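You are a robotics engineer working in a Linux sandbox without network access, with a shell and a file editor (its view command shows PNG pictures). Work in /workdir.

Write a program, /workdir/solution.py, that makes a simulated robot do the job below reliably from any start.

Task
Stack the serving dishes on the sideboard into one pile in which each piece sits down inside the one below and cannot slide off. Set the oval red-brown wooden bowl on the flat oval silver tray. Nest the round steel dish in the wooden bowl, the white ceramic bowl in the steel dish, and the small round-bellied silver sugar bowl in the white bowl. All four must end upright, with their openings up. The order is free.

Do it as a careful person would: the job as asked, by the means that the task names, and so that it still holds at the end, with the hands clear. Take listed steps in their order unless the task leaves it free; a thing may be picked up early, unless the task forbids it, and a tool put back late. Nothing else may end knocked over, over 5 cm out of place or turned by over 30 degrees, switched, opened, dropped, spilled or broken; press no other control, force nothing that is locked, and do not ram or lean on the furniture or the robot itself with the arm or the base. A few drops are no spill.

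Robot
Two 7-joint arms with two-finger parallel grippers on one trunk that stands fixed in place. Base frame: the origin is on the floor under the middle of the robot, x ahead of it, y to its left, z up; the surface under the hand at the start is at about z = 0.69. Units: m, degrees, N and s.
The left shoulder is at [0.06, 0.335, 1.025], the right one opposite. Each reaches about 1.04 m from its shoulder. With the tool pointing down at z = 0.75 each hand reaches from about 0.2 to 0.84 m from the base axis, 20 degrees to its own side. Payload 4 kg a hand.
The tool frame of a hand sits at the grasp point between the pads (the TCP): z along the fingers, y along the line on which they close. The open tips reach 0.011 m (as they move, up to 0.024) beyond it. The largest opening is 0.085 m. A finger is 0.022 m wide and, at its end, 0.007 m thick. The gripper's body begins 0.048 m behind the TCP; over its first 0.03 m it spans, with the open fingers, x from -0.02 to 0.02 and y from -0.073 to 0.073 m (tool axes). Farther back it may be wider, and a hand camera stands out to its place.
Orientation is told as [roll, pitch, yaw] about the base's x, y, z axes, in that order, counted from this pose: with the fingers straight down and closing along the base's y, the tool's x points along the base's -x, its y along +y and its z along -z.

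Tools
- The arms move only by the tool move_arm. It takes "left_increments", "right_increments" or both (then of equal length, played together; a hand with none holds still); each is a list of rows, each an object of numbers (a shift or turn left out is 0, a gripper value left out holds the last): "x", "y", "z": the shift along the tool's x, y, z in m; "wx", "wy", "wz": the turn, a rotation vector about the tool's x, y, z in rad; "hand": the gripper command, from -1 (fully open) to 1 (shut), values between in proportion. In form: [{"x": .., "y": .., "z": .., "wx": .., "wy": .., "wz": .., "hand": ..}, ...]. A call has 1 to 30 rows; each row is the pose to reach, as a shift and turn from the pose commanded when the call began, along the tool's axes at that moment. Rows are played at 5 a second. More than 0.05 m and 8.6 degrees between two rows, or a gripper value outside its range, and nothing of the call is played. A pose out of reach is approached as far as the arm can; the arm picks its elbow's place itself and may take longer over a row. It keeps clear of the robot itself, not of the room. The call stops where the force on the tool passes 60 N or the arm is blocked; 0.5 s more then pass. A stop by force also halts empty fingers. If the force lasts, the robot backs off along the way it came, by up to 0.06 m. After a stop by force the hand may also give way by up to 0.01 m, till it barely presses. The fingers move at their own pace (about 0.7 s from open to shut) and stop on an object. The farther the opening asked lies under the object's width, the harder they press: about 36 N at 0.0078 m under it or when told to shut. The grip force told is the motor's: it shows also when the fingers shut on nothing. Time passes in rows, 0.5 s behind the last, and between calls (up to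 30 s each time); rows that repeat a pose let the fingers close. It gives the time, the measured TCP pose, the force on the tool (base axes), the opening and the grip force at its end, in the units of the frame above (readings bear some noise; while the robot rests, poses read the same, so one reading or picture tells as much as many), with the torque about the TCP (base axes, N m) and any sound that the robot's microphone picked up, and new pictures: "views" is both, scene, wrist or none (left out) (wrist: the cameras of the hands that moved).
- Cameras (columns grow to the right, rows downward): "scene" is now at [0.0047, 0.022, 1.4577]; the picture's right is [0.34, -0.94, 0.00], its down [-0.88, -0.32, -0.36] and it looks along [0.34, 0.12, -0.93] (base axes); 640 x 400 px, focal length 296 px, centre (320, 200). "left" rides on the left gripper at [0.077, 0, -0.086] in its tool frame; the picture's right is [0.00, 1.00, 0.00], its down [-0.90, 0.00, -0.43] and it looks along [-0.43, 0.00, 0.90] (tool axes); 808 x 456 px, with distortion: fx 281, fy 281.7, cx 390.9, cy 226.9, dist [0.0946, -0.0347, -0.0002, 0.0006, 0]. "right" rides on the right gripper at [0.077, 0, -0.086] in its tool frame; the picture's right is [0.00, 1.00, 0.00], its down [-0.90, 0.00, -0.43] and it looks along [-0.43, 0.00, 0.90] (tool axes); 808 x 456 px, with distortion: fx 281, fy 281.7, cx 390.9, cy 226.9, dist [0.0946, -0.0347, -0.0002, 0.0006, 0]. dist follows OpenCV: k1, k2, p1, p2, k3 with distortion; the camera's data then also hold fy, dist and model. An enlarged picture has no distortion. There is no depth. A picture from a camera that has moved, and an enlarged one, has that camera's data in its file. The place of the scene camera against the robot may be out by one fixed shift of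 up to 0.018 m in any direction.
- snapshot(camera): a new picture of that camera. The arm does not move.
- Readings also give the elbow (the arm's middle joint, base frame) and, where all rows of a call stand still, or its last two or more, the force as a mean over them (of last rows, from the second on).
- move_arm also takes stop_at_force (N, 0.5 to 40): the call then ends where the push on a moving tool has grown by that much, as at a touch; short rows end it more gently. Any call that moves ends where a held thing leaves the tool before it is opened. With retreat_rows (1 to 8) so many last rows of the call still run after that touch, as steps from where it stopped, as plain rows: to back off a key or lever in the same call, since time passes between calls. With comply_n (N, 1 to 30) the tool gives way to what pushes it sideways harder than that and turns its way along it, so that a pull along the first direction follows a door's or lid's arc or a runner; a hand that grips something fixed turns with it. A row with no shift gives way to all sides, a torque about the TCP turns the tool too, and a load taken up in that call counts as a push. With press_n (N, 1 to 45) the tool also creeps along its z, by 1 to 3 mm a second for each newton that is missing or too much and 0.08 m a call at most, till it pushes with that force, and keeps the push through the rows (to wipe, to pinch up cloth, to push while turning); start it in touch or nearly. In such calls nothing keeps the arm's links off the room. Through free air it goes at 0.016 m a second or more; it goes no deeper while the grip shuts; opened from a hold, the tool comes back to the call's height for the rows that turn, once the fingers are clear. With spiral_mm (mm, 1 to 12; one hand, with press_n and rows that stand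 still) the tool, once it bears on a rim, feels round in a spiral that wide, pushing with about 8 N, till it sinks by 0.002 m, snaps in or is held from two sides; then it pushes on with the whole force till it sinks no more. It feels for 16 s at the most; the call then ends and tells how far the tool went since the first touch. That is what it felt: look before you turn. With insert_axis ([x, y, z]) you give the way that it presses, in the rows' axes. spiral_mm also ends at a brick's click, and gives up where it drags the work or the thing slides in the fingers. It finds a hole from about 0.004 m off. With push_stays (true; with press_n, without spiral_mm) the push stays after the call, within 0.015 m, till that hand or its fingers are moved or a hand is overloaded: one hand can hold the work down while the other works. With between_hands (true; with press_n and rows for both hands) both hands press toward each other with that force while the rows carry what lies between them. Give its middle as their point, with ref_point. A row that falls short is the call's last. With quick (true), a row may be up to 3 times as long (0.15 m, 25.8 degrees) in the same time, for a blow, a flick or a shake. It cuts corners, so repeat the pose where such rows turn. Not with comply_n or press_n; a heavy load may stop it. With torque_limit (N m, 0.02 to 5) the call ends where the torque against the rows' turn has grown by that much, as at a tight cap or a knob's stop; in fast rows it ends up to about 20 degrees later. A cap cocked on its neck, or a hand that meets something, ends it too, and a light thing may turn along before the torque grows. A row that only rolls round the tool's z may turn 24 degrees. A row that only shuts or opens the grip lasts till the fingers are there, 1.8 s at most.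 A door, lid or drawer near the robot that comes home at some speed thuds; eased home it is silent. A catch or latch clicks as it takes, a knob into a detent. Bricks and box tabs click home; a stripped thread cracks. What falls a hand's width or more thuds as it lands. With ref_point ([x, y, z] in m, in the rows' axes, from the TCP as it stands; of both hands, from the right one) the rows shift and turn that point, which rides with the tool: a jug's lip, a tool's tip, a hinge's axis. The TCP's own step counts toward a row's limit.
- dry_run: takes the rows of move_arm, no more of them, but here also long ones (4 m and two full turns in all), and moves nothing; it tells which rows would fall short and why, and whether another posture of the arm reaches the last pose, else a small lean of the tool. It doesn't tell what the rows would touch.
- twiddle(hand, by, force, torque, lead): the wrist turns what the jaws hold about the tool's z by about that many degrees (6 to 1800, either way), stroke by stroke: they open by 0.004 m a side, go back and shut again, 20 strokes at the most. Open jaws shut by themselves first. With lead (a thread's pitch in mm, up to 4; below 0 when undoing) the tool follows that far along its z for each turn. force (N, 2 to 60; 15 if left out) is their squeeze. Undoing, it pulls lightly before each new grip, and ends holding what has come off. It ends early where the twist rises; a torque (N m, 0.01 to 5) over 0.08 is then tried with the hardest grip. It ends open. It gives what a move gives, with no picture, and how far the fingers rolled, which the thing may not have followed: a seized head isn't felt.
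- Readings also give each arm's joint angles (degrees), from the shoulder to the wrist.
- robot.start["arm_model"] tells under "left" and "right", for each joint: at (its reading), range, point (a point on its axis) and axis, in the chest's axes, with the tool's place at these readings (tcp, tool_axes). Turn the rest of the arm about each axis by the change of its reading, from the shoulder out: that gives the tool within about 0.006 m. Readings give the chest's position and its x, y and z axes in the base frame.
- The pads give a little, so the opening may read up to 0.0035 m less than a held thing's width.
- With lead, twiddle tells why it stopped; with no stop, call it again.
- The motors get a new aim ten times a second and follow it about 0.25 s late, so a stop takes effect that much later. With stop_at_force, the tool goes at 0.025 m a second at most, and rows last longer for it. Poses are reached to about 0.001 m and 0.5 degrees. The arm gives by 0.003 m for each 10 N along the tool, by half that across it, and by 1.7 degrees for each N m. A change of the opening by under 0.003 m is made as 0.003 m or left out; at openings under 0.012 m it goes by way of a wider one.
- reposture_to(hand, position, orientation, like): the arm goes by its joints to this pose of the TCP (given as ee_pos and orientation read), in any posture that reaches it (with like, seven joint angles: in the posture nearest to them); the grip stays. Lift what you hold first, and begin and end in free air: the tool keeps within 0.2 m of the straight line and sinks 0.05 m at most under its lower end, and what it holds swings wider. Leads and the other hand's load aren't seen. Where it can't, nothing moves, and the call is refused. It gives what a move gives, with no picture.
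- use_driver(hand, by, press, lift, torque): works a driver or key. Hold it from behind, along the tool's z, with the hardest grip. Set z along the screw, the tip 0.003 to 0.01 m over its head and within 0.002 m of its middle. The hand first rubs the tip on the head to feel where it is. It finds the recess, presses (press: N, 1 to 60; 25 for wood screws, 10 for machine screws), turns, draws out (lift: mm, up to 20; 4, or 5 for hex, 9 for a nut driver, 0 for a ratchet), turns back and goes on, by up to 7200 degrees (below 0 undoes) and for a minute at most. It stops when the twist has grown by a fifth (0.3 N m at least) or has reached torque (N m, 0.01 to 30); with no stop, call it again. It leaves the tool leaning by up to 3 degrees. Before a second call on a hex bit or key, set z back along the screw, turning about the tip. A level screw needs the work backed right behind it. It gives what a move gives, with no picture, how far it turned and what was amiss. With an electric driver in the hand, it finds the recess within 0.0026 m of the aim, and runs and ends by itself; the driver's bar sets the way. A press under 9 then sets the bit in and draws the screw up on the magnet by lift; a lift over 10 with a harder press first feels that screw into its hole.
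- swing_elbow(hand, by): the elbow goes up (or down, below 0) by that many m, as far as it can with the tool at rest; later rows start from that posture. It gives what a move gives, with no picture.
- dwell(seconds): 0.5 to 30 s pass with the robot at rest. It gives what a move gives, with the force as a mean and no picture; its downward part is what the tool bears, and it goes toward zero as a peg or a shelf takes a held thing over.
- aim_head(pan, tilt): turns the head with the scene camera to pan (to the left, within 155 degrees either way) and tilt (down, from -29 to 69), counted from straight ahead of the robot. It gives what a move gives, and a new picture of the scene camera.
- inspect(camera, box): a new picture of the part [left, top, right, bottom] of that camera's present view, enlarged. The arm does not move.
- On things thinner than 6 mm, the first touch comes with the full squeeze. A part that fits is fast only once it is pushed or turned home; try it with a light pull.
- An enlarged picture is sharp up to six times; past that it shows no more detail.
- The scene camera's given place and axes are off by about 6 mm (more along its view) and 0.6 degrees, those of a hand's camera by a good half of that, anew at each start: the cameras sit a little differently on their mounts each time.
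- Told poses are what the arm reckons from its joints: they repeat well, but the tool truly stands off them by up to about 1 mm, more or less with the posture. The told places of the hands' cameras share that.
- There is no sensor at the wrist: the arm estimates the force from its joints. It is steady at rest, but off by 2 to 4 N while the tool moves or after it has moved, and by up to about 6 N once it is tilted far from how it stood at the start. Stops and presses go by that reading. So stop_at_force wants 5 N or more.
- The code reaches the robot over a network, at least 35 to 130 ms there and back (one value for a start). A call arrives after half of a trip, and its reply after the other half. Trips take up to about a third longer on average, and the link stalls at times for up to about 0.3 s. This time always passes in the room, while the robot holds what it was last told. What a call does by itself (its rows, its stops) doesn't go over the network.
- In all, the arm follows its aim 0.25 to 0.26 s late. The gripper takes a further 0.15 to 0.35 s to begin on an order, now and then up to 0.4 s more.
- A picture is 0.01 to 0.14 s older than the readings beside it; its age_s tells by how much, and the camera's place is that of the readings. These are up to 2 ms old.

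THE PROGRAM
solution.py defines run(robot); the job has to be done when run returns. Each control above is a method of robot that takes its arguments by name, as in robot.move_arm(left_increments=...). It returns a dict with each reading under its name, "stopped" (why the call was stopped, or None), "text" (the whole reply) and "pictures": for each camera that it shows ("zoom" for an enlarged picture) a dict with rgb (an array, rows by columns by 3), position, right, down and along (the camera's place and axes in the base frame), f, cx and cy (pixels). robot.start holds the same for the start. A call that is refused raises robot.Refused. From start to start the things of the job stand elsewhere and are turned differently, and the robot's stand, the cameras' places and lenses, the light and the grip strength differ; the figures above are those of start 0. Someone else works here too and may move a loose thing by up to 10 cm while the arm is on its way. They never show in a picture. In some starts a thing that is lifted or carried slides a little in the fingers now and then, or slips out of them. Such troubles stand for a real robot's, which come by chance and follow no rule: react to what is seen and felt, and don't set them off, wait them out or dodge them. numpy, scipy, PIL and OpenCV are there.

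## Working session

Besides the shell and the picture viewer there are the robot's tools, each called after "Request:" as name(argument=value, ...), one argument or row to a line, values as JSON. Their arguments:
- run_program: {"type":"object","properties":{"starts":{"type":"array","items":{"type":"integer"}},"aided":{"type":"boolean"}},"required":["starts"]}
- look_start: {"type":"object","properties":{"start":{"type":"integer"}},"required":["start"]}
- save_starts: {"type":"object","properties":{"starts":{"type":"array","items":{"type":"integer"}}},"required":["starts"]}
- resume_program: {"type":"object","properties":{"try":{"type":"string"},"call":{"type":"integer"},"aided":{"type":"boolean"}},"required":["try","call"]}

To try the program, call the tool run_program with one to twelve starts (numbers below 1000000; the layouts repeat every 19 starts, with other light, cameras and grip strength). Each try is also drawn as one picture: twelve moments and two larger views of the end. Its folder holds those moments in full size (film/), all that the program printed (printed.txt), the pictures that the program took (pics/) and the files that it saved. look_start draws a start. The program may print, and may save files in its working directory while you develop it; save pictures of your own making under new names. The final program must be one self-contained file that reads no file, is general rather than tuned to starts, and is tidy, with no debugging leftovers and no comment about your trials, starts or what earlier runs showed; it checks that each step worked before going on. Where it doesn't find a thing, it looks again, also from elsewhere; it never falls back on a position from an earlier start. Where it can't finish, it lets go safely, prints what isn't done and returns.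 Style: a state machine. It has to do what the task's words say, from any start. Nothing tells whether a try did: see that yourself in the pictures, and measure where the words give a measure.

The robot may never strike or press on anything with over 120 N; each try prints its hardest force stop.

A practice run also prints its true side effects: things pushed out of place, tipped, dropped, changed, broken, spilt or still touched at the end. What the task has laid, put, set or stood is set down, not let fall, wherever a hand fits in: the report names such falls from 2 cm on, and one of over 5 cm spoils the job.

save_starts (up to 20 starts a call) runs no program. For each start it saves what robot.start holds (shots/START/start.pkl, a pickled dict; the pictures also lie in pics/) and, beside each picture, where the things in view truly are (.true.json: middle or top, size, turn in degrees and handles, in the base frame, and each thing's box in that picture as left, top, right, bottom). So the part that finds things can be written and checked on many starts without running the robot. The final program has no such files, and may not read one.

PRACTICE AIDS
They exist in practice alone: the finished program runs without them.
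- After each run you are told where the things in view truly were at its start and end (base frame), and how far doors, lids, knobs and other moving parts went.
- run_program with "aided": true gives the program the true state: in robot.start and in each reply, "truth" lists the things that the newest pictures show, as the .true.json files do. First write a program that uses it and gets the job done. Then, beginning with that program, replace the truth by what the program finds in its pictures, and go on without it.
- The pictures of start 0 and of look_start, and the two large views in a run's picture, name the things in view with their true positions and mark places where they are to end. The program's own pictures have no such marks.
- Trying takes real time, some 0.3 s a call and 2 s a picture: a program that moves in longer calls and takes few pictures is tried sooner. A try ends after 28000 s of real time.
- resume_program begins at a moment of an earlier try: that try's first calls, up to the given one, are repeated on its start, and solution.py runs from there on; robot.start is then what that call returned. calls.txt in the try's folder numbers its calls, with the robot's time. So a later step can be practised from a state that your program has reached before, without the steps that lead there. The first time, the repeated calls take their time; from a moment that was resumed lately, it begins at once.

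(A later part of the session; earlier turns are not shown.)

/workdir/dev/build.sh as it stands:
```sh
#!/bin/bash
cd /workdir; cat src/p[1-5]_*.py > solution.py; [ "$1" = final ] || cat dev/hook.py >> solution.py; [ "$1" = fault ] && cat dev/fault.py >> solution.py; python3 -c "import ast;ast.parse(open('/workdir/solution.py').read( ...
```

```bash
cd /workdir && cat src/p3_map.py src/p4_arms.py
```

```text
# ---------------------------------------------------------------- what is in the way

CELL = 0.005
CORNER = np.array([0.0, -1.0])
GRID = np.mgrid[0:0.9:CELL, -1.0:1.0:CELL].transpose(1, 2, 0)
LEVELS = np.arange(0, 0.33, 0.01)


def cells(points):
    index = np.rint((points[..., :2] - CORNER) / CELL).astype(int)
    return np.clip(index[..., 0], 0, GRID.shape[0] - 1), np.clip(index[..., 1], 0, GRID.shape[1] - 1)


def distance_to(mask):
    return cv2.distanceTransform((~mask).astype(np.uint8), cv2.DIST_L2, 5).clip(0, 1000) * CELL


def footprint(dish, pose):
    mask = np.zeros(GRID.shape[:2], np.uint8)
    cv2.fillConvexPoly(mask, cv2.convexHull(np.stack(cells(pose.place(body(dish)))[::-1], 1).astype(np.int32)), 1)
    for point in np.transpose(cells(pose.place(handles(dish)))):
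        cv2.circle(mask, (int(point[1]), int(point[0])), 1, 1, -1)
    return mask > 0


def top_of(dish, pose):
    return pose.place(body(dish))[:, 2].max() - TABLE


def carve(heights, views, poses):
    """Lower the bounds on the clutter's height: where a camera sees bare wood, the air before it is free."""
    for view in views:
        bare = view.bare_wood()
        for height in LEVELS:
            free = sample(bare, view.project(np.dstack([GRID, np.full(heights.shape, TABLE + height)]))) > 0.5
            heights[free] = np.minimum(heights[free], height)
    for dish, pose in poses.items():
        distance = distance_to(footprint(dish, pose))
        heights[(distance == 0) | (distance < 0.04) & (heights < top_of(dish, pose) + 0.025)] = 0
    heights[(heights < 0.055) | (GRID[..., 0] < min(pose.p[0] for pose in poses.values()))] = 0


class Room:
    """The clutter and the dishes that stay put, as obstacles."""

    MARGIN = 0.022

    def __init__(self, clutter, poses):
        self.heights = walls = cv2.morphologyEx(clutter, cv2.MORPH_CLOSE, np.ones((27, 27), np.uint8))
        self.carry_floor = np.full(clutter.shape, TABLE + 0.022)
        for dish, pose in poses.items():
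            mask, top = footprint(dish, pose), top_of(dish, pose)
            self.heights = np.maximum(self.heights, mask * top)
            walls = np.maximum(walls, (mask & (distance_to(~mask) <= 2 * CELL)) * top)
            ramp_up = TABLE + top + 0.018 - np.maximum(distance_to(mask) - 0.03, 0)
            self.carry_floor = np.maximum(self.carry_floor, ramp_up)
        self.gaps = np.array([distance_to(walls > height) - distance_to(walls <= height) for height in LEVELS])

    def crowding(self, points):
        """How badly each set of points cuts into the margin round the obstacles, or into the sideboard."""
        height = points[..., 2] - TABLE - 0.004
        layer = np.clip(height // LEVELS[1], 0, len(LEVELS) - 1).astype(int)
        beside = 1 - self.gaps[(layer, *cells(points))] / self.MARGIN
        return (np.maximum(beside, 0) ** 2 + np.maximum(-height / 0.002, 0) ** 2).sum(-1)

    def shortfall(self, points):
        """How far each set of points has to rise to pass well over everything near it."""
        roof = cv2.dilate(self.heights.astype(np.float32), np.ones((11, 11), np.uint8))
        return np.maximum(TABLE + roof[cells(points)] + 0.025 - points[..., 2], 0).max(-1)

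    def is_free(self, dish, pose):
        """Whether nothing stands under a dish."""
        return not self.heights[footprint(dish, pose)].any()

    def free_spot(self, dish, near, front, span):
        """A roomy place for a dish close to a point, behind x = front and within span along y, or None."""
        room = np.minimum(distance_to(self.heights > 0) - dish.span, 0.05)
        cost = np.linalg.norm(GRID - near[:2], axis=2) - 8 * room
        cost[(room < 0) | (GRID[..., 0] < front) | (GRID[..., 1] < span[0]) | (GRID[..., 1] > span[1])] = np.inf
        best = np.unravel_index(cost.argmin(), cost.shape)
        return np.r_[GRID[best], TABLE + dish.height] if np.isfinite(cost[best]) else None


# ---------------------------------------------------------------- planning

def hand_points(opening):
    """Points on the outside of a hand with its camera and wrist, in the tool frame."""
    half = opening / 2
    return np.vstack([box((-0.011, 0.011), (-half - 0.007, 0, half + 0.007), (TIP,)),
                      box((-0.015, 0.015), (-half - 0.025, half + 0.025), (-0.025,)),
                      box((-0.02, 0.02), (-0.073, 0.073), (-0.052,)),
                      box((0.065, 0.1), (-0.018, 0.018), (-0.078,)),
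                      box((0.045, 0.075), (-0.052, 0, 0.052), (-0.14,)),
                      ring(0.042, 0.042, -0.085, 8), ring(0.045, 0.045, -0.18, 8), ring(0.055, 0.055, -0.3, 8)])


def grasps(dish, slants):
    """Tool poses in the dish's frame that pinch its wall, slanted along it, each with a cost for a poor hold."""
    wall = dish.rim(-0.002, 24)
    for (point, normal), flip, slant in product(zip(wall, outward(wall)), (0, 180), slants):
        if all(point[0] * np.sign(end) < 0.55 * dish.a for end in dish.handles):
            heading = np.degrees(np.arctan2(-normal[0], normal[1]))
            R = turn("xz", (-dish.lean, heading)) @ turn("zy", (flip, slant)) @ TOOL_DOWN
            tool = Pose(point + R[:, 2] * (dish.depth * np.cos(np.radians(slant)) - TIP), R)
            yield tool, 50 * abs(np.cross(point, normal)[2]) + (slant / 25) ** 2


def backed(tool, by):
    return tool.shifted(-by * tool.R[:, 2])


def shoulder(hand):
    return np.array([0.06, SIDE[hand] * 0.335, 1.025])


def wrist_twist(hand, tool):
    """The tool's yaw as the middle of the wrist's range and the twist away from that, in degrees."""
    out = tool.p - shoulder(hand)
    middle = 0.85 * np.degrees(np.arctan2(out[1], out[0])) + SIDE[hand] * 127
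    return middle, wrapped(Pose(tool.p, tool.R @ TOOL_DOWN).yaw - middle)


def swing(hand, first, last):
    """The turn about the vertical from one tool pose to another, the way round that the wrist allows."""
    return sum(wrist_twist(hand, last)) - sum(wrist_twist(hand, first))


def stretch(hand, wrists):
    """Cost of places of the wrist that are far from its shoulder or close to either shoulder."""
    own, far = (np.linalg.norm(wrists - shoulder(each), axis=-1) for each in (hand, other(hand)))
    return 6 * np.maximum(np.max([(own - 0.65) / 0.085, (0.34 - own) / 0.1, (0.24 - far) / 0.11], 0), 0) ** 3


def strain(hand, tool):
    """Cost of a pose that lies near the limits of the arm."""
    return stretch(hand, backed(tool, WRIST).p) + (max(abs(wrist_twist(hand, tool)[1]) - 110, 0) / 30) ** 2


def flight(hand, start, goal, room, opening):
    """Waypoints for an empty hand: up as far as needed, across, and straight down."""
    angle = swing(hand, start, goal)
    unswung = Pose(goal.p, turn("z", -angle) @ goal.R)
    shares = np.linspace(0, 1, 16)
    poses = [Pose(pose.p, turn("z", share * angle) @ pose.R) for share in shares
             for pose in [between(start, unswung, share)]]
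    points = hand_points(opening)
    needed = np.array([pose.p[2] for pose in poses]) + room.shortfall(np.array([pose.place(points) for pose in poses]))
    heights = (needed - 0.04 * np.maximum(abs(np.subtract.outer(range(16), range(16))) - 1, 0)).max(1)
    heights = np.minimum(heights, max(needed.max(), start.p[2], goal.p[2]))
    return [pose.shifted((height - pose.p[2]) * UP) for pose, height in zip(poses, heights)] + [goal]


def haul(hand, dish, start, target, held, room, front):
    """Cost and tool waypoints of a low carry round the clutter, ending level above the target."""
    grip = held.inverse()
    angle = swing(hand, start @ grip, target @ grip)
    legs = [(0, 1, 6), (1, 2, 22), (2, 3, 5)]  # away, across while turning, and in
    shares = np.concatenate([np.linspace(first, last, count, endpoint=False) for first, last, count in legs] + [[3]])
    turned, unswung = np.clip(shares - 1, 0, 1), level(start.p, target.yaw - angle)
    frames = [Pose(np.zeros(3), turn("z", share * angle) @ between(start, unswung, share).R) for share in turned]
    outline, bottom = np.vstack([dish.rim(0, 20), handles(dish)]), body(dish, 12)[12:]
    shapes = np.array([frame.place(np.vstack([outline, bottom, grip.place(hand_points(0.01))])) for frame in frames])

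    def detours(radii):
        return [np.zeros(3)] + [point for radius in radii for point in ring(radius, radius, 0, 8)]

    corners = np.array([[start.p, start.p + out, target.p + back, target.p]
                        for out, back in product(detours((0.04, 0.09, 0.15, 0.22)), detours((0.05,)))])
    blend = np.maximum(1 - abs(shares[:, None] - np.arange(4)), 0)
    paths = blend @ corners
    foot = room.carry_floor[cells(paths[:, :, None] + shapes[:, :len(outline)])].max(2)
    paths[..., 2] = foot - shapes[:, :len(outline) + len(bottom), 2].min(1)
    turning = 0.1 * np.radians(abs(angle) + start.tilt) * np.diff(turned)
    steps = np.linalg.norm(np.diff(paths, axis=1), axis=2) + turning
    over_edge = np.maximum(front - paths[..., 0], 0) / 0.03
    burden = 1 + 12 * room.crowding(paths[:, :, None] + shapes) + 10 * (foot - TABLE) + over_edge ** 2
    wrists = paths + [frame.place(backed(grip, WRIST).p) for frame in frames]
    costs = (steps * (burden[:, 1:] + burden[:, :-1]) / 2).sum(1) + stretch(hand, wrists[:, 1:-1]).max(1)
    best = costs.argmin()
    return costs[best], [frame.shifted(p) @ grip for frame, p in zip(frames, paths[best])]


# ---------------------------------------------------------------- moving

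def paced(start, waypoints, step):
    """Rows along the waypoints that start and end softly and lie at most step apart."""
    poses = [start, *waypoints]
    most_angle = min(8.0, 250 * step)
    efforts = [max(distance / step, angle / most_angle, 1e-6) for distance, angle in map(apart, poses, waypoints)]
    marks = np.r_[0, np.cumsum(efforts)]
    count = int(np.ceil(marks[-1] * np.pi / 2))
    places = np.interp(marks[-1] * (1 - np.cos(np.pi * np.arange(1, count + 1) / count)) / 2, marks, range(len(poses)))
    return [between(poses[i], poses[i + 1], place - i) for place in places for i in [min(int(place), len(poses) - 2)]]


class Arms:
    """Moves the hands through poses in the base frame and keeps the newest readings."""

    def __init__(self, robot):
        self.robot = robot
        self.readings = dict(robot.start)

    def call(self, control, **arguments):
        reply = getattr(self.robot, control)(**arguments)
        self.readings.update(reply)
        return reply

    def tool(self, hand):
        return Pose(np.array(self.readings[hand + "_ee_pos"], float),
                    turn("xyz", self.readings[hand + "_orientation"]) @ TOOL_DOWN)

    def opening(self, hand):
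        return self.readings[hand + "_grip_width"]

    def holding(self, hand):
        return self.opening(hand) > 0.001 and self.readings[hand + "_grip_force"] > 8

    def rows(self, hand, poses):
        back, before, rows = self.tool(hand).inverse(), np.zeros(3), []
        for pose in poses:
            step = back @ pose
            spin = Rotation.from_matrix(step.R).as_rotvec()
            long_way = spin * (1 - 2 * np.pi / max(np.linalg.norm(spin), 1e-9))
            before = min(spin, long_way, key=lambda option: np.linalg.norm(option - before))
            rows.append(dict(zip(("x", "y", "z", "wx", "wy", "wz"), map(float, [*step.p, *before]))))
        return {hand + "_increments": rows}

    def move(self, hand, waypoints, step=0.045, guard=None):
        """Go through the waypoints. True if the last one was reached without a stop."""
        poses = paced(self.tool(hand), waypoints, step)
        options = {"stop_at_force": guard} if guard else {}
        for first in range(0, len(poses), 30):
            part = poses[first:first + 30]
            reply = self.call("move_arm", **self.rows(hand, part), **options)
            distance, angle = apart(self.tool(hand), part[-1])
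            if reply["stopped"] or distance > 0.006 or angle > 3:
                return False
        return True

    def can_reach(self, hand, waypoints):
        chosen = [waypoints[i] for i in np.unique(np.linspace(0, len(waypoints) - 1, 30).round().astype(int))]
        try:
            return "short" not in self.robot.dry_run(**self.rows(hand, chosen))["text"]
        except self.robot.Refused:
            return False

    def grip(self, hand, opening):
        order = float(np.clip(1 - 2 * opening / FULL_OPENING, -1, 1))
        self.call("move_arm", **{hand + "_increments": [{"hand": order}] * 3})
```

```bash
cd /workdir && cat src/p5_job.py
```

```text
# ---------------------------------------------------------------- the job

LOOKOUTS = [((0.46, 0.16, 1.08), (15, 14, -28)), ((0.30, 0.30, 1.05), (0, -12, 10)),
            ((0.40, 0.55, 1.08), (-15, 8, 50)), ((0.42, 0.36, 1.05), (0, 25, 85)),
            ((0.31, 0.30, 1.09), (0, 20, 180))]  # for the left hand; it rests at the last
SWEEP_SHIFTS = [(0, 0, 0), (0.04, 0.08, 0), (-0.02, 0.05, 0.04)]  # to look from elsewhere after a sweep in vain
ELBOW_OUT = [-45, 26, -80, 87, 24, 88, 148]
SEARCH_AREA = (0.15, -0.9), (0.78, 0.85)
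MOST_SETBACKS, MOST_GRIPS, MOST_LEGS = 20, 20, 10


def lookout(hand, position, angles):
    side = SIDE[hand]
    return Pose(np.multiply(position, (1, side, 1)), turn("xyz", np.multiply(angles, (side, 1, side))) @ TOOL_DOWN)


def around(pose, reach):
    return pose.p[:2] - reach, pose.p[:2] + reach


def piled_height(dish):
    return TABLE + TRAY.height + sum(each.seat for each in PILE[:PILE.index(dish) + 1])


def stands_at(pose, height):
    return abs(pose.p[2] - height) < 0.009 and pose.tilt < 10


def nested(dish, pose, base_pose, leeway):
    """Whether a dish sits upright and all the way down in the one below."""
    offset = level(base_pose.p, base_pose.yaw).inverse().place(pose.p)[:2]
    centred = np.linalg.norm(offset / dish.play) < leeway
    aligned = not dish.oval or abs(wrapped(pose.yaw - base_pose.yaw, 180)) < 13 * leeway
    return centred and aligned and stands_at(pose, base_pose.p[2] + dish.seat)


def settled(fit, start):
    """Fit a dish that stands somewhere: level at a usual height, unless another pose fits much better."""
    anyhow = (0.006, 0.006, 0.005, 6, 6, 5)
    if start.tilt > LYING:
        return fit.refine(start, anyhow)
    height = min(TABLE + fit.dish.height, piled_height(fit.dish), key=lambda usual: abs(usual - start.p[2]))
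    flat = fit.refine(level([*start.p[:2], height], start.yaw), (0.006, 0.006, 0, 0, 0, 5), rounds=9, count=200)
    if flat.quality > SURE and stands_at(start, TABLE + fit.dish.height):
        return flat
    free = fit.refine(start, anyhow)
    return free if free.quality > flat.quality + 0.2 and not stands_at(free.pose, height) else flat


class State(Enum):
    GET_READY = auto()
    SWEEP = auto()
    SURVEY = auto()
    CHOOSE = auto()
    REACH = auto()
    GRIP = auto()
    CARRY = auto()
    LOWER = auto()
    PUT_BACK = auto()
    SET_DOWN = auto()
    RELEASE = auto()
    GIVE_UP = auto()
    END = auto()


# Where to go from a state in which the robot refuses a call; from all others, to GIVE_UP
WAY_OUT = {State.REACH: State.RELEASE, State.GRIP: State.RELEASE, State.CARRY: State.SET_DOWN,
           State.LOWER: State.SET_DOWN, State.SET_DOWN: State.RELEASE, State.GIVE_UP: State.END}


@dataclass
class Errand:
    """One dish on its way into its base, or, with no base, to some other place."""
    dish: Dish
    base: Dish
    hand: str
    pinched: Pose  # the dish in the tool's frame, as planned
    origin: Pose
    target: Pose
    legs: int = 0
    hitches: int = 0

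    def __post_init__(self):
        self.lodged = self.pinched  # the same after its last slide
        self.held = self.pinched  # the same as last seen

    def tool_at(self, pose):
        return pose @ self.held.inverse()

    @property
    def loose(self):
        """Whether the dish has slid to the fingertips or swung far."""
        planned, now = (each.inverse().place(TIP * UP)[2] for each in (self.pinched, self.held))
        return now > planned + 0.012 or apart(self.held, self.pinched)[1] > 14

    def watch(self, tool, own_view, far_view):
        """See how the dish lies in the hand: its wall can slide out of the pads and swing about their middle."""
        fit, pads = Fit(self.dish, [own_view.blurred(), far_view], in_hand=True), backed(tool, -0.012)
        best = stay = fit.refine(tool @ self.lodged, (0.001, 0.001, 0.0012, 1.5, 1, 1), pads, rounds=9, count=200)
        for slide in (0.004, 0.01, 0.018) if aside(best.pose, self.origin) > 0.01 else ():
            spread = (0.0015, 0.0015, 0.003, 2 + 400 * slide, 3 + 500 * slide, 1.5)
            slid = fit.refine(backed(tool, -slide) @ self.pinched, spread, pads)
            if slid.quality > max(best.quality, stay.quality + 0.1, FAINT):
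                best, self.lodged = slid, tool.inverse() @ slid.pose
        if best.quality > FAINT:
            self.held = tool.inverse() @ best.pose


class Job:
    def __init__(self, robot):
        self.robot, self.arms = robot, Arms(robot)
        self.mounts = {}
        self.poses = {}
        self.clutter = np.full(GRID.shape[:2], LEVELS[-1], np.float32)
        self.front = None
        self.errand = None
        self.close_views = []
        self.bad_picks = []
        self.handled = []
        self.setbacks = 0
        self.vain_sweeps = 0

    def run(self):
        state = State.GET_READY
        while state is not State.END:
            try:
                state = getattr(self, state.name.lower())()
            except self.robot.Refused as refusal:
                state = self.setback(f"The robot refused: {refusal}", WAY_OUT.get(state, State.GIVE_UP))

    def setback(self, what, then, weight=1):
        print(what)
        self.setbacks += weight
        return then

    # ---- moving about

    def room(self, without=None):
        return Room(self.clutter, {dish: pose for dish, pose in self.poses.items() if dish is not without})

    def fly(self, hand, goal):
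        return self.arms.move(hand, flight(hand, self.arms.tool(hand), goal, self.room(), self.arms.opening(hand)))

    def straighten(self, hand, yaw=127):
        """Lift the hand to its own side and bring its arm into the posture with the elbow out."""
        goal, joints = lookout(hand, (0.42, 0.3, 1.1), (0, 0, yaw)), np.subtract(ELBOW_OUT, [0] * 6 + [yaw])
        if apart(self.arms.tool(hand), goal)[0] > 0.005:
            self.fly(hand, goal)
        if abs(joints - self.arms.readings[hand + "_joint angles"]).max() > 15:
            try:
                self.arms.call("reposture_to", hand=hand, position=goal.p.tolist(),
                               orientation=[0, 0, SIDE[hand] * yaw], like=joints.tolist())
            except self.robot.Refused:
                print(f"The {hand} arm keeps its posture.")

    def rest(self):
        """Both hands to their resting lookouts, the lower one first."""
        for hand in sorted(SIDE, key=lambda each: self.arms.tool(each).p[2]):
            goal = lookout(hand, *LOOKOUTS[-1])
            if apart(self.arms.tool(hand), goal)[0] > 0.005:
                self.straighten(hand)
                self.fly(hand, goal)
            if self.arms.opening(hand) < 0.08:
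                self.arms.grip(hand, FULL_OPENING)

    def stand_by(self, hand, *work):
        """Post the idle hand as a lookout, well clear of the other hand's poses."""
        reached = [SIDE[hand] * point[1] for tool in work for point in (tool.p, backed(tool, WRIST).p)]
        goal = lookout(hand, (0.31, max(max(reached) + 0.3, 0.3), 1.07), (12, 18, 180))
        if apart(self.arms.tool(hand), goal)[0] > 0.015:
            self.fly(hand, goal)

    # ---- finding the dishes

    def look(self, hand):
        picture = self.robot.snapshot(camera=hand)["pictures"][hand]
        own, far = self.arms.tool(hand), self.arms.tool(other(hand))
        view = View(picture, [own.place(part) for part in finger_parts(self.arms.opening(hand))]
                    + [far.place(hand_points(self.arms.opening(other(hand))))])
        view.remount(self.mounts.get(hand, np.zeros(6)))
        return view

    def find(self, dish, views, everywhere=False):
        """Where a dish is now, or None. It may stand under the next one of the pile."""
        known, upper = self.poses.get(dish), NEXT.get(dish)
        hiders = [self.poses[each].place(body(each)) for each in PILE[PILE.index(dish) + 1:] if each in self.poses]
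        cover = self.poses.get(upper)
        if not (known and cover and stands_at(cover, piled_height(upper))):
            covered = known and cover and aside(known, cover) < 0.05 and cover.p[2] > known.p[2]
            return self.find_bare(Fit(dish, views, hiders), everywhere) or (known if covered else None)
        if upper.a > dish.a:
            # The wider dish hides this one, but can stand so high only on it.
            return level(cover.p - upper.seat * UP)
        edge = Fit(dish, views, hiders, "shaded" if dish is TRAY else None)
        under = edge.refine(level([*cover.p[:2], piled_height(dish)], known.yaw), (0.008, 0.008, 0, 0, 0, 5))
        if aside(known, cover) < 0.04:
            stay = edge.refine(known, (0.001, 0.001, 0, 0, 0, 1))
            if under.quality > max(stay.quality + 0.2, LIKELY):
                return under.pose
            if stay.quality > FAINT:
                return known
        return self.find_bare(Fit(dish, views, hiders), everywhere) or (under.pose if under.quality > LIKELY else None)

    def find_bare(self, fit, everywhere):
        """Where a dish stands in the open, or None. The place where it was last known is tried first."""
        dish, known = fit.dish, self.poses.get(fit.dish)
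        best = stay = settled(fit, known) if known else Sighting(None, 0, 0)
        if stay.quality < SURE or stay.seen < 0.5:
            starts = fit.search(TABLE + dish.height, *(SEARCH_AREA if everywhere else around(known, 0.16)))
            if dish not in (TRAY, WOOD) and WOOD in self.poses:
                starts += fit.search(piled_height(dish), *around(self.poses[WOOD], 0.12), keep=1)
            ranked = sorted((settled(fit, start) for start in starts), key=lambda each: -each.support)
            if ranked[0].support > max(stay.support, 0) + 0.3:
                best = ranked[0]
            if dish in self.handled and best.quality < SURE + 0.1:
                places = fit.search_belly(*around(known, 0.22)) if dish is SUGAR else [each.pose for each in ranked[:2]]
                fallen = max(map(fit.topple, places), key=lambda each: each.support)
                if fallen.support > max(best.support, 0.4) + 0.4 and fallen.pose.tilt > 6:
                    best = fallen
        if best.support > 0.3:
            return fit.face_handle(best.pose) if dish is SUGAR else best.pose
        return known if stay.support > -0.15 else None

    def find_all(self, views, everywhere=False):
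        """Bring the dishes' poses up to date, from the top of the pile down. Gives those that weren't found."""
        missing = []
        for dish in reversed(PILE):
            pose = self.find(dish, views, everywhere)
            if pose:
                self.poses[dish] = pose
            else:
                missing.append(dish)
        return missing

    def open_links(self):
        """The dishes that aren't nested yet, each with its base, from the bottom up."""
        links, leeway = [], 1.0
        for base, dish in reversed(NEXT.items()):
            if {dish, base} <= self.poses.keys() and nested(dish, self.poses[dish], self.poses[base], leeway):
                leeway = 1.5  # what lies under this one is harder to see
            else:
                links.insert(0, (dish, base))
        return links

    # ---- planning an errand

    def seat_in(self, dish, base, yaw):
        """The pose in which a dish sits in its base; a single handle gets some room."""
        return level([*self.poses[base].p[:2], piled_height(dish)], yaw) @ level((-0.06 * sum(dish.handles), 0, 0))

    def hindrance(self, dish, base):
        """The dish that has to be stood on the sideboard before this one can be nested, or None."""
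        pose, seat = self.poses[dish], self.seat_in(dish, base, self.poses[base].yaw)
        needed = footprint(dish, pose) | footprint(dish, seat) | footprint(base, self.poses[base])
        for upper in PILE[:PILE.index(dish):-1]:
            if (footprint(upper, self.poses[upper]) & needed).sum() > 8:
                return upper
        if aside(pose, seat) > base.b:
            return dish if pose.tilt > LYING else None
        return dish if self.handled[-2:] == [dish, dish] else None

    def plan_aside(self, dish, near):
        ys = [pose.p[1] for pose in self.poses.values()]
        spot = self.room(dish).free_spot(dish, near, self.front, (min(ys) - 0.4, max(ys)))
        return None if spot is None else self.plan(dish, None, [level(spot, yaw) for yaw in range(0, 360, 15)])

    def plan_nesting(self, dish, base):
        yaws = self.poses[base].yaw + np.arange(0, 360, 180 if dish.oval else 15)
        return self.plan(dish, base, [self.seat_in(dish, base, yaw) for yaw in yaws])

    def plan(self, dish, base, targets):
        """The best hand, grasp and target that the arm can carry through, or None."""
        pose, room = self.poses[dish], self.room(dish)
        entering, leaving = hand_points(ENTRY_OPENING), hand_points(EXIT_OPENING)
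        slants = (0,)
        if pose.tilt > LYING:
            slants = (0, 25, -25, 50, -50)
            entering, leaving = (np.vstack([points, points - 0.06 * UP]) for points in (entering, leaving))
        options = []
        for grasp, awkward in grasps(dish, slants):
            pick, places = pose @ grasp, [target @ grasp for target in targets]
            tight = awkward + 3 * (room.crowding(pick.place(entering))
                                   + room.crowding(np.array([place.place(leaving) for place in places])))
            for hand in SIDE:
                failed = sum(hand == each and apart(pick, bad)[0] < 0.04 for each, bad in self.bad_picks)
                costs = tight + 5 * failed + strain(hand, pick) + [
                    strain(hand, place) + abs(swing(hand, pick, place)) / 150 for place in places]
                options.append((costs.min(), Errand(dish, base, hand, grasp.inverse(), pose, targets[costs.argmin()])))
        options = sorted((option for option in options if option[0] < 50), key=lambda option: option[0])
        for first in range(0, len(options), 20):
            routed = [(cost, errand, *haul(errand.hand, dish, pose, errand.target, errand.held, room, self.front))
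                      for cost, errand in options[first:first + 20]]
            for _, errand, _, route in sorted(routed, key=lambda option: option[0] + option[2]):
                hand, pick, place = errand.hand, errand.tool_at(pose), errand.tool_at(errand.target)
                self.stand_by(other(hand), pick, place)
                self.straighten(hand)
                way_in = flight(hand, self.arms.tool(hand), backed(pick, 0.06), room, ENTRY_OPENING)
                if self.arms.can_reach(hand, [*way_in, pick, pick, *route, backed(place, 0.06), place]):
                    return errand
        return None

    def hitch(self, what):
        """Try once more with the dish in hand, or else put it back."""
        self.errand.hitches += 1
        return State.CARRY if self.errand.hitches < 4 else self.setback(what, State.PUT_BACK)

    # ---- states

    def get_ready(self):
        for hand in sorted(SIDE, key=lambda each: SIDE[each] * self.arms.tool(each).p[1]):
            self.straighten(hand, 0)
        return State.SWEEP

    def sweep(self):
        """Look from many sides: set the cameras right, find the dishes and map the clutter."""
        views, shift = [], SWEEP_SHIFTS[self.vain_sweeps % len(SWEEP_SHIFTS)]
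        for hand in SIDE:
            own = []
            for position, angles in LOOKOUTS:
                self.fly(hand, lookout(hand, np.add(position, shift), angles))
                own.append(self.look(hand))
            if hand not in self.mounts:
                self.mounts[hand] = mount_error(own, self.arms.tool(hand))
                for view in own:
                    view.remount(self.mounts[hand])
            views += own
        missing = self.find_all(views, everywhere=True)
        if missing:
            self.vain_sweeps += 1
            again = State.GET_READY if self.setbacks < MOST_SETBACKS else State.GIVE_UP
            return self.setback("Not found: " + ", ".join(dish.name for dish in missing), again, 6)
        self.clutter[:] = LEVELS[-1]
        carve(self.clutter, views, self.poses)
        if self.front is None:
            self.front = min(pose.p[0] for pose in self.poses.values())
        return State.CHOOSE

    def survey(self):
        """A quick look from the resting places, to check the last step and to see what has moved."""
        self.rest()
        views, self.close_views = self.close_views + [self.look(hand) for hand in SIDE], []
        if self.find_all(views):
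            return State.GET_READY
        carve(self.clutter, views, self.poses)
        return State.CHOOSE

    def choose(self):
        links = self.open_links()
        if not links:
            print("The pile is complete.")
            return State.END
        if self.setbacks >= MOST_SETBACKS or len(self.handled) >= MOST_GRIPS:
            return State.GIVE_UP
        dish, base = links[0]
        if hindrance := self.hindrance(dish, base):
            dish = hindrance
            self.errand = self.plan_aside(dish, self.poses[dish].p)
        else:
            self.errand = (self.plan_nesting(dish, base)
                           or self.plan_aside(dish, (self.poses[dish].p + self.poses[base].p) / 2))
        if self.errand is None:
            return self.setback(f"No way to move the {dish.name}.", State.GET_READY, 4)
        if self.errand.base is None:
            return self.setback(f"The {dish.name} has to go to a free spot first.", State.REACH)
        if aside(self.errand.origin, self.errand.target) < 0.05:
            return self.setback(f"The {dish.name} doesn't sit right.", State.REACH)
        return State.REACH

    def reach(self):
        """Bring the open fingers over the rim, with a look at the dish before and after the way down."""
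        errand = self.errand
        dish, hand = errand.dish, errand.hand

        def still_there():
            sighting = settled(Fit(dish, [self.look(hand)]), errand.origin)
            shift, angle = apart(sighting.pose, errand.origin)
            return sighting.pose if sighting.quality > LIKELY and shift < 0.012 and angle < 12 else None

        self.arms.grip(hand, ENTRY_OPENING)
        if not self.fly(hand, backed(errand.tool_at(errand.origin), 0.06)):
            self.bad_picks.append((hand, errand.tool_at(errand.origin)))
            return self.setback(f"The hand didn't get to the {dish.name}.", State.SURVEY)
        pose = still_there()
        if not pose:
            return self.setback(f"The {dish.name} isn't where it was.", State.SURVEY)
        if aside(pose, errand.origin) > 0.005:
            errand.origin = self.poses[dish] = pose
        pick = errand.tool_at(errand.origin)
        if not self.arms.move(hand, [backed(pick, 0.04), pick], 0.006, guard=9):
            self.bad_picks.append((hand, pick))
            return self.setback(f"The fingers met something at the {dish.name}.", State.RELEASE)
        if errand.origin.tilt < LYING and not still_there():
            return self.setback(f"The {dish.name} isn't between the fingers.", State.RELEASE)
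        return State.GRIP

    def grip(self):
        dish, hand = self.errand.dish, self.errand.hand
        self.handled.append(dish)
        self.arms.grip(hand, 0)
        if not self.arms.holding(hand) or self.arms.opening(hand) > dish.wall:
            self.bad_picks.append((hand, self.arms.tool(hand)))
            return self.setback(f"The fingers didn't get the {dish.name} alone.", State.RELEASE)
        self.arms.move(hand, [self.arms.tool(hand).shifted(0.025 * UP)], 0.012)
        return State.CARRY

    def carry(self):
        """Look at the dish in the hand and at its base, then go one stretch of the way."""
        errand = self.errand
        dish, base, hand = errand.dish, errand.base, errand.hand
        tool = self.arms.tool(hand)
        self.poses[dish] = tool @ errand.held
        if not self.arms.holding(hand):
            return self.setback(f"The {dish.name} slipped out.", State.RELEASE)
        views = [self.look(hand), self.look(other(hand))]
        errand.watch(tool, *views)
        pose = self.poses[dish] = tool @ errand.held
        room = self.room(dish)
        if (errand.loose or errand.hitches) and room.is_free(dish, pose) and pose.p[0] > self.front - 0.02:
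            return self.setback(f"The {dish.name} needs a new grip.", State.SET_DOWN)
        base_pose = base and self.find(base, views)
        if base_pose and aside(base_pose, self.poses[base]) > 0.008:
            spin = wrapped(base_pose.yaw - self.poses[base].yaw, 180) if dish.oval else 0
            self.poses[base] = base_pose
            errand.target, room = self.seat_in(dish, base, errand.target.yaw + spin), self.room(dish)
        route = haul(hand, dish, pose, errand.target, errand.held, room, self.front)[1]
        if aside(pose, errand.target) < 0.015 and apart(tool, route[-1])[1] < 10:
            return State.LOWER if base_pose or not base else self.hitch(f"The {base.name} isn't to be seen.")
        gone = np.cumsum([apart(first, last)[0] for first, last in zip([tool, *route], route)])
        leg = route if gone[-1] < 0.3 else route[:np.searchsorted(gone, min(0.3, gone[-1] - 0.2)) + 1]
        arrived = self.arms.move(hand, leg, 0.028, guard=12 if errand.loose else None)
        errand.legs += 1
        if (not arrived or errand.legs > MOST_LEGS) and self.arms.holding(hand):
            return self.hitch(f"The {dish.name} can't be carried on.")
        return State.CARRY

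    def lower(self):
        errand = self.errand
        hand, place = errand.hand, errand.tool_at(errand.target)
        above = place.shifted((self.arms.tool(hand).p[2] - place.p[2]) * UP)
        self.arms.move(hand, [above, place.shifted(-0.002 * UP)], 0.005, guard=7)
        self.poses[errand.dish] = self.arms.tool(hand) @ errand.held
        if self.arms.holding(hand) and self.arms.tool(hand).p[2] - place.p[2] > 0.011:
            self.arms.move(hand, [above], 0.015)
            return self.hitch(f"The {errand.dish.name} doesn't go down.")
        return State.RELEASE

    def put_back(self):
        """Take the dish back to where it stood, unless that is what has failed."""
        errand = self.errand
        self.bad_picks.append((errand.hand, errand.tool_at(errand.origin)))
        if errand.target is errand.origin:
            return State.SET_DOWN
        errand.base, errand.target = None, errand.origin
        errand.legs = errand.hitches = 0
        return State.CARRY

    def set_down(self):
        """Lower the dish, as it hangs, onto what is under it."""
        errand = self.errand
        dish, hand = errand.dish, errand.hand
        tool, pose = self.arms.tool(hand), self.poses[dish]
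        standing = self.poses[dish] = level([*pose.p[:2], TABLE + dish.height], pose.yaw)
        drop = backed(tool, -TIP).p[2] - backed(errand.tool_at(standing), -TIP).p[2]
        self.arms.move(hand, [tool.shifted(-drop * UP)], 0.005, guard=7)
        return State.RELEASE

    def release(self):
        """Loosen the grip so that the dish settles between the pads, then open it and back away."""
        hand = self.errand.hand
        width = self.arms.opening(hand)
        if self.arms.holding(hand):
            self.arms.grip(hand, width + 0.005)
            self.arms.grip(hand, max(EXIT_OPENING, width + 0.012))
        elif width < EXIT_OPENING - 0.002:
            self.arms.grip(hand, EXIT_OPENING)
        self.arms.move(hand, [backed(self.arms.tool(hand), 0.08)], 0.015, guard=12)
        self.close_views = [self.look(hand), self.look(other(hand))]
        return State.SURVEY

    def give_up(self):
        for dish, base in self.open_links():
            print(f"Not done: the {dish.name} doesn't sit in the {base.name}.")
        self.rest()
        return State.END


def run(robot):
    Job(robot).run()
```

```bash
cd /workdir && cat dev/hook.py && dev/build.sh
```

```text
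import pickle as _pk, time as _time
_TN={TRAY:'silver tray',WOOD:'wooden bowl',STEEL:'steel parts dish',WHITE:'water bowl',SUGAR:'silver sugar bowl'}
_SN={TRAY:'tray',WOOD:'wood',STEEL:'steel',WHITE:'white',SUGAR:'sugar'}
class _Tap:
    def __init__(s, robot):
        s._r=robot; s.start=robot.start; s.Refused=robot.Refused; s.log=[]; s.truth={}; s.busy=(); s.out=[]; s.t=0; s._add('start',{},robot.start)
    def _add(s,name,kw,rep):
        rep=dict(rep); s.t=rep.get('t',s.t); i=len(s.log)
        rep['pictures']={c:{**p,'rgb':cv2.imencode('.png',np.ascontiguousarray(p['rgb']))[1].tobytes()} for c,p in (rep.get('pictures') or {}).items()}
        s.log.append((name,kw,rep))
        for t in rep.get('truth') or []:
            if 'centre' in t:
                o=s.truth.get(t['name']); s.truth[t['name']]=t
                if o and t['name'] not in s.busy and np.linalg.norm(np.subtract(o['centre'],t['centre']))>0.005: s.out.append('**MOVED@%d %s %s->%s yaw %s->%s tilt %s'%(i,t['name'],o['centre'],t['centre'],o.get('yaw'),t.get('yaw'),t.get('tilt')))
        if rep.get('stopped'): s.out.append('!!@%d %s'%(i,rep['stopped'][10:75]))
        txt=rep.get('text') or ''
        if name=='dry_run' and 'short' in txt: s.out.append('dry:'+txt[:5]+txt[txt.find('('):][:48])
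        if name=='move_arm' and 'out of reach' in txt: s.out.append('SHORT@%d '%i+txt[txt.find('(',txt.find('out of reach')):][:75].split('\n')[0])
        if 'leant' in txt: s.out.append('!!LEANT@%d '%i+[l for l in txt.split('\n') if 'leant' in l][0])
        if name=='move_arm' and 'sound' in txt: s.out.append('SOUND@%d '%i+txt[txt.find('sound'):][:60].split('\n')[0])
    def __getattr__(s,name):
        f=getattr(s._r,name)
        def g(**kw):
            rep=f(**kw); s._add(name,kw,rep); return rep
        return g
def _err(tap,d,p):
    t=tap.truth.get(_TN[d])
    if not t: return ' [%.3f %.3f %.3f] t%.0f'%(*p.p,p.tilt)
    c=np.array(t['centre'],float); yaw=np.radians(t['yaw'])
    if d is SUGAR: c[:2]-=0.0105*np.array([np.cos(yaw),np.sin(yaw)])
    e=(p.p-p.R[:,2]*d.height/2-c)*1000
    return ' e%d,%d,%d'%tuple(np.round(e))+(' t%.0f/%s'%(p.tilt,t.get('tilt')) if p.tilt>.5 or t.get('tilt') else '')+(' y%.0f'%wrapped(p.yaw-t['yaw'],180 if d.oval else 360) if d.handles else '')
def _traced(tap,write):
    global print
    j=Job(tap); out=tap.out; qs=[]; held=[]; inside=[0]
    ref0=Fit.refine; find0=Job.find; set0=settled; print0=print
    def ref(s,start,spread,pivot=None,*a,**k):
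        r=ref0(s,start,spread,pivot,*a,**k)
        if inside[0]: pass
        elif pivot is not None: held.append(r)
        else: qs.append('c%.2f'%r.quality)
        return r
    def sett(fit,start):
        inside[0]+=1; r=set0(fit,start); inside[0]-=1
        qs.append('%.2f/%.1f'%(r.quality,r.seen)+(_err(tap,fit.dish,r.pose) if st.name=='REACH' else '')); return r
    top0=Fit.topple
    def top(s,up):
        inside[0]+=1; r=top0(s,up); inside[0]-=1
        qs.append('T%.2f/%.1f'%(r.quality,r.seen)); return r
    Fit.topple=top
    def find(s,d,*a,**k):
        qs.clear(); r=find0(s,d,*a,**k); out.append('%s %s%s'%(_SN[d],' '.join(qs),_err(tap,d,r) if r else ' NONE')); qs.clear(); return r
    Fit.refine=ref; Job.find=find; globals()['settled']=sett
    globals()['print']=lambda *a: (print0(*a),out.append('>>> '+' '.join(map(str,a))))
    st=State.GET_READY
    if tap.t>5:
        j.handled=[WOOD,STEEL,WHITE,SUGAR]; j.front=0.33
        for d in PILE:
            c=tap.truth.get(_TN[d])
            if c: j.poses[d]=level(np.add(c['centre'],(0,0,d.height/2)),c['yaw'])
        j.poses[SUGAR]=level([*(j.poses.get(SUGAR) or j.poses[WHITE]).p[:2]+(0.02,-0.02),0.85])
        out.append('seeded %d'%len(j.poses))
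    try:
        while st is not State.END:
            e=j.errand; tap.busy=(_TN[e.dish],) if e and st.name in('GRIP','CARRY','LOWER','RELEASE','PUT_BACK','SET_DOWN') else ()
            if st.name=='CARRY': tool0=j.arms.tool(e.hand); n0=len(tap.log); 
            if st.name=='CARRY':
                look0=j.look; snap={}
                def look(h): v=look0(h); snap.update(tap.truth); return v
                j.look=look
            nx=getattr(j,st.name.lower())(); e=j.errand
            if st.name=='CARRY': del j.look
            if held:
                b=Sighting(tool0@e.held,0,held[0].seen); h=e.held; now=tap.truth; tap.truth=snap; up=h.R[:,2]; g=h.inverse()
                out.insert(0,'HELD %s/%.1f%s lean%.0f pitch%.0f deep%.0f'%(','.join('%.2f'%x.quality for x in held),b.seen,_err(tap,e.dish,b.pose),np.degrees(np.arcsin(up[1]*np.sign(h.p[1])*-1)),np.degrees(np.arcsin(up[0])),-g.place(UP*TIP)[2]*1e3)); tap.truth=now; held.clear()
            if st.name=='REACH': out[:0]=qs; qs.clear()
            if st.name=='CHOOSE' and nx.name=='REACH':
                pk,pl=e.tool_at(e.origin),e.tool_at(e.target); az=lambda t,p: np.degrees(np.arctan2(*(t.p-p.p)[1::-1]))
                out.append('%s %s->%s side %.0f->%.0f yaw %.0f->%.0f'%(e.hand,_SN[e.dish],_SN.get(e.base),az(pk,e.origin),az(pl,e.target),sum(wrist_twist(e.hand,pk)),sum(wrist_twist(e.hand,pl))))
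            if st.name in('GRIP','LOWER','SET_DOWN'): out.append('w%.4f Fz%.0f'%(j.arms.opening(e.hand),j.arms.readings[e.hand+'_wrist_force'][2]))
            if out: write('%3d %3.0fs %-6s %s\n'%(len(tap.log)-1,tap.t,st.name,' | '.join(dict.fromkeys(out))))
            out.clear(); st=nx
    finally:
        Fit.refine=ref0; Fit.topple=top0; Job.find=find0; globals()['settled']=set0; globals()['print']=print0
        if out: write('... '+' | '.join(out)+'\n')
    return j
def run(robot):
    tap=_Tap(robot)
    with open('trace.txt','w') as f:
        try: _traced(tap,lambda s:(f.write(s),f.flush()))
        finally: _pk.dump(tap.log,open('log.pkl','wb'))
1382 solution.py
```

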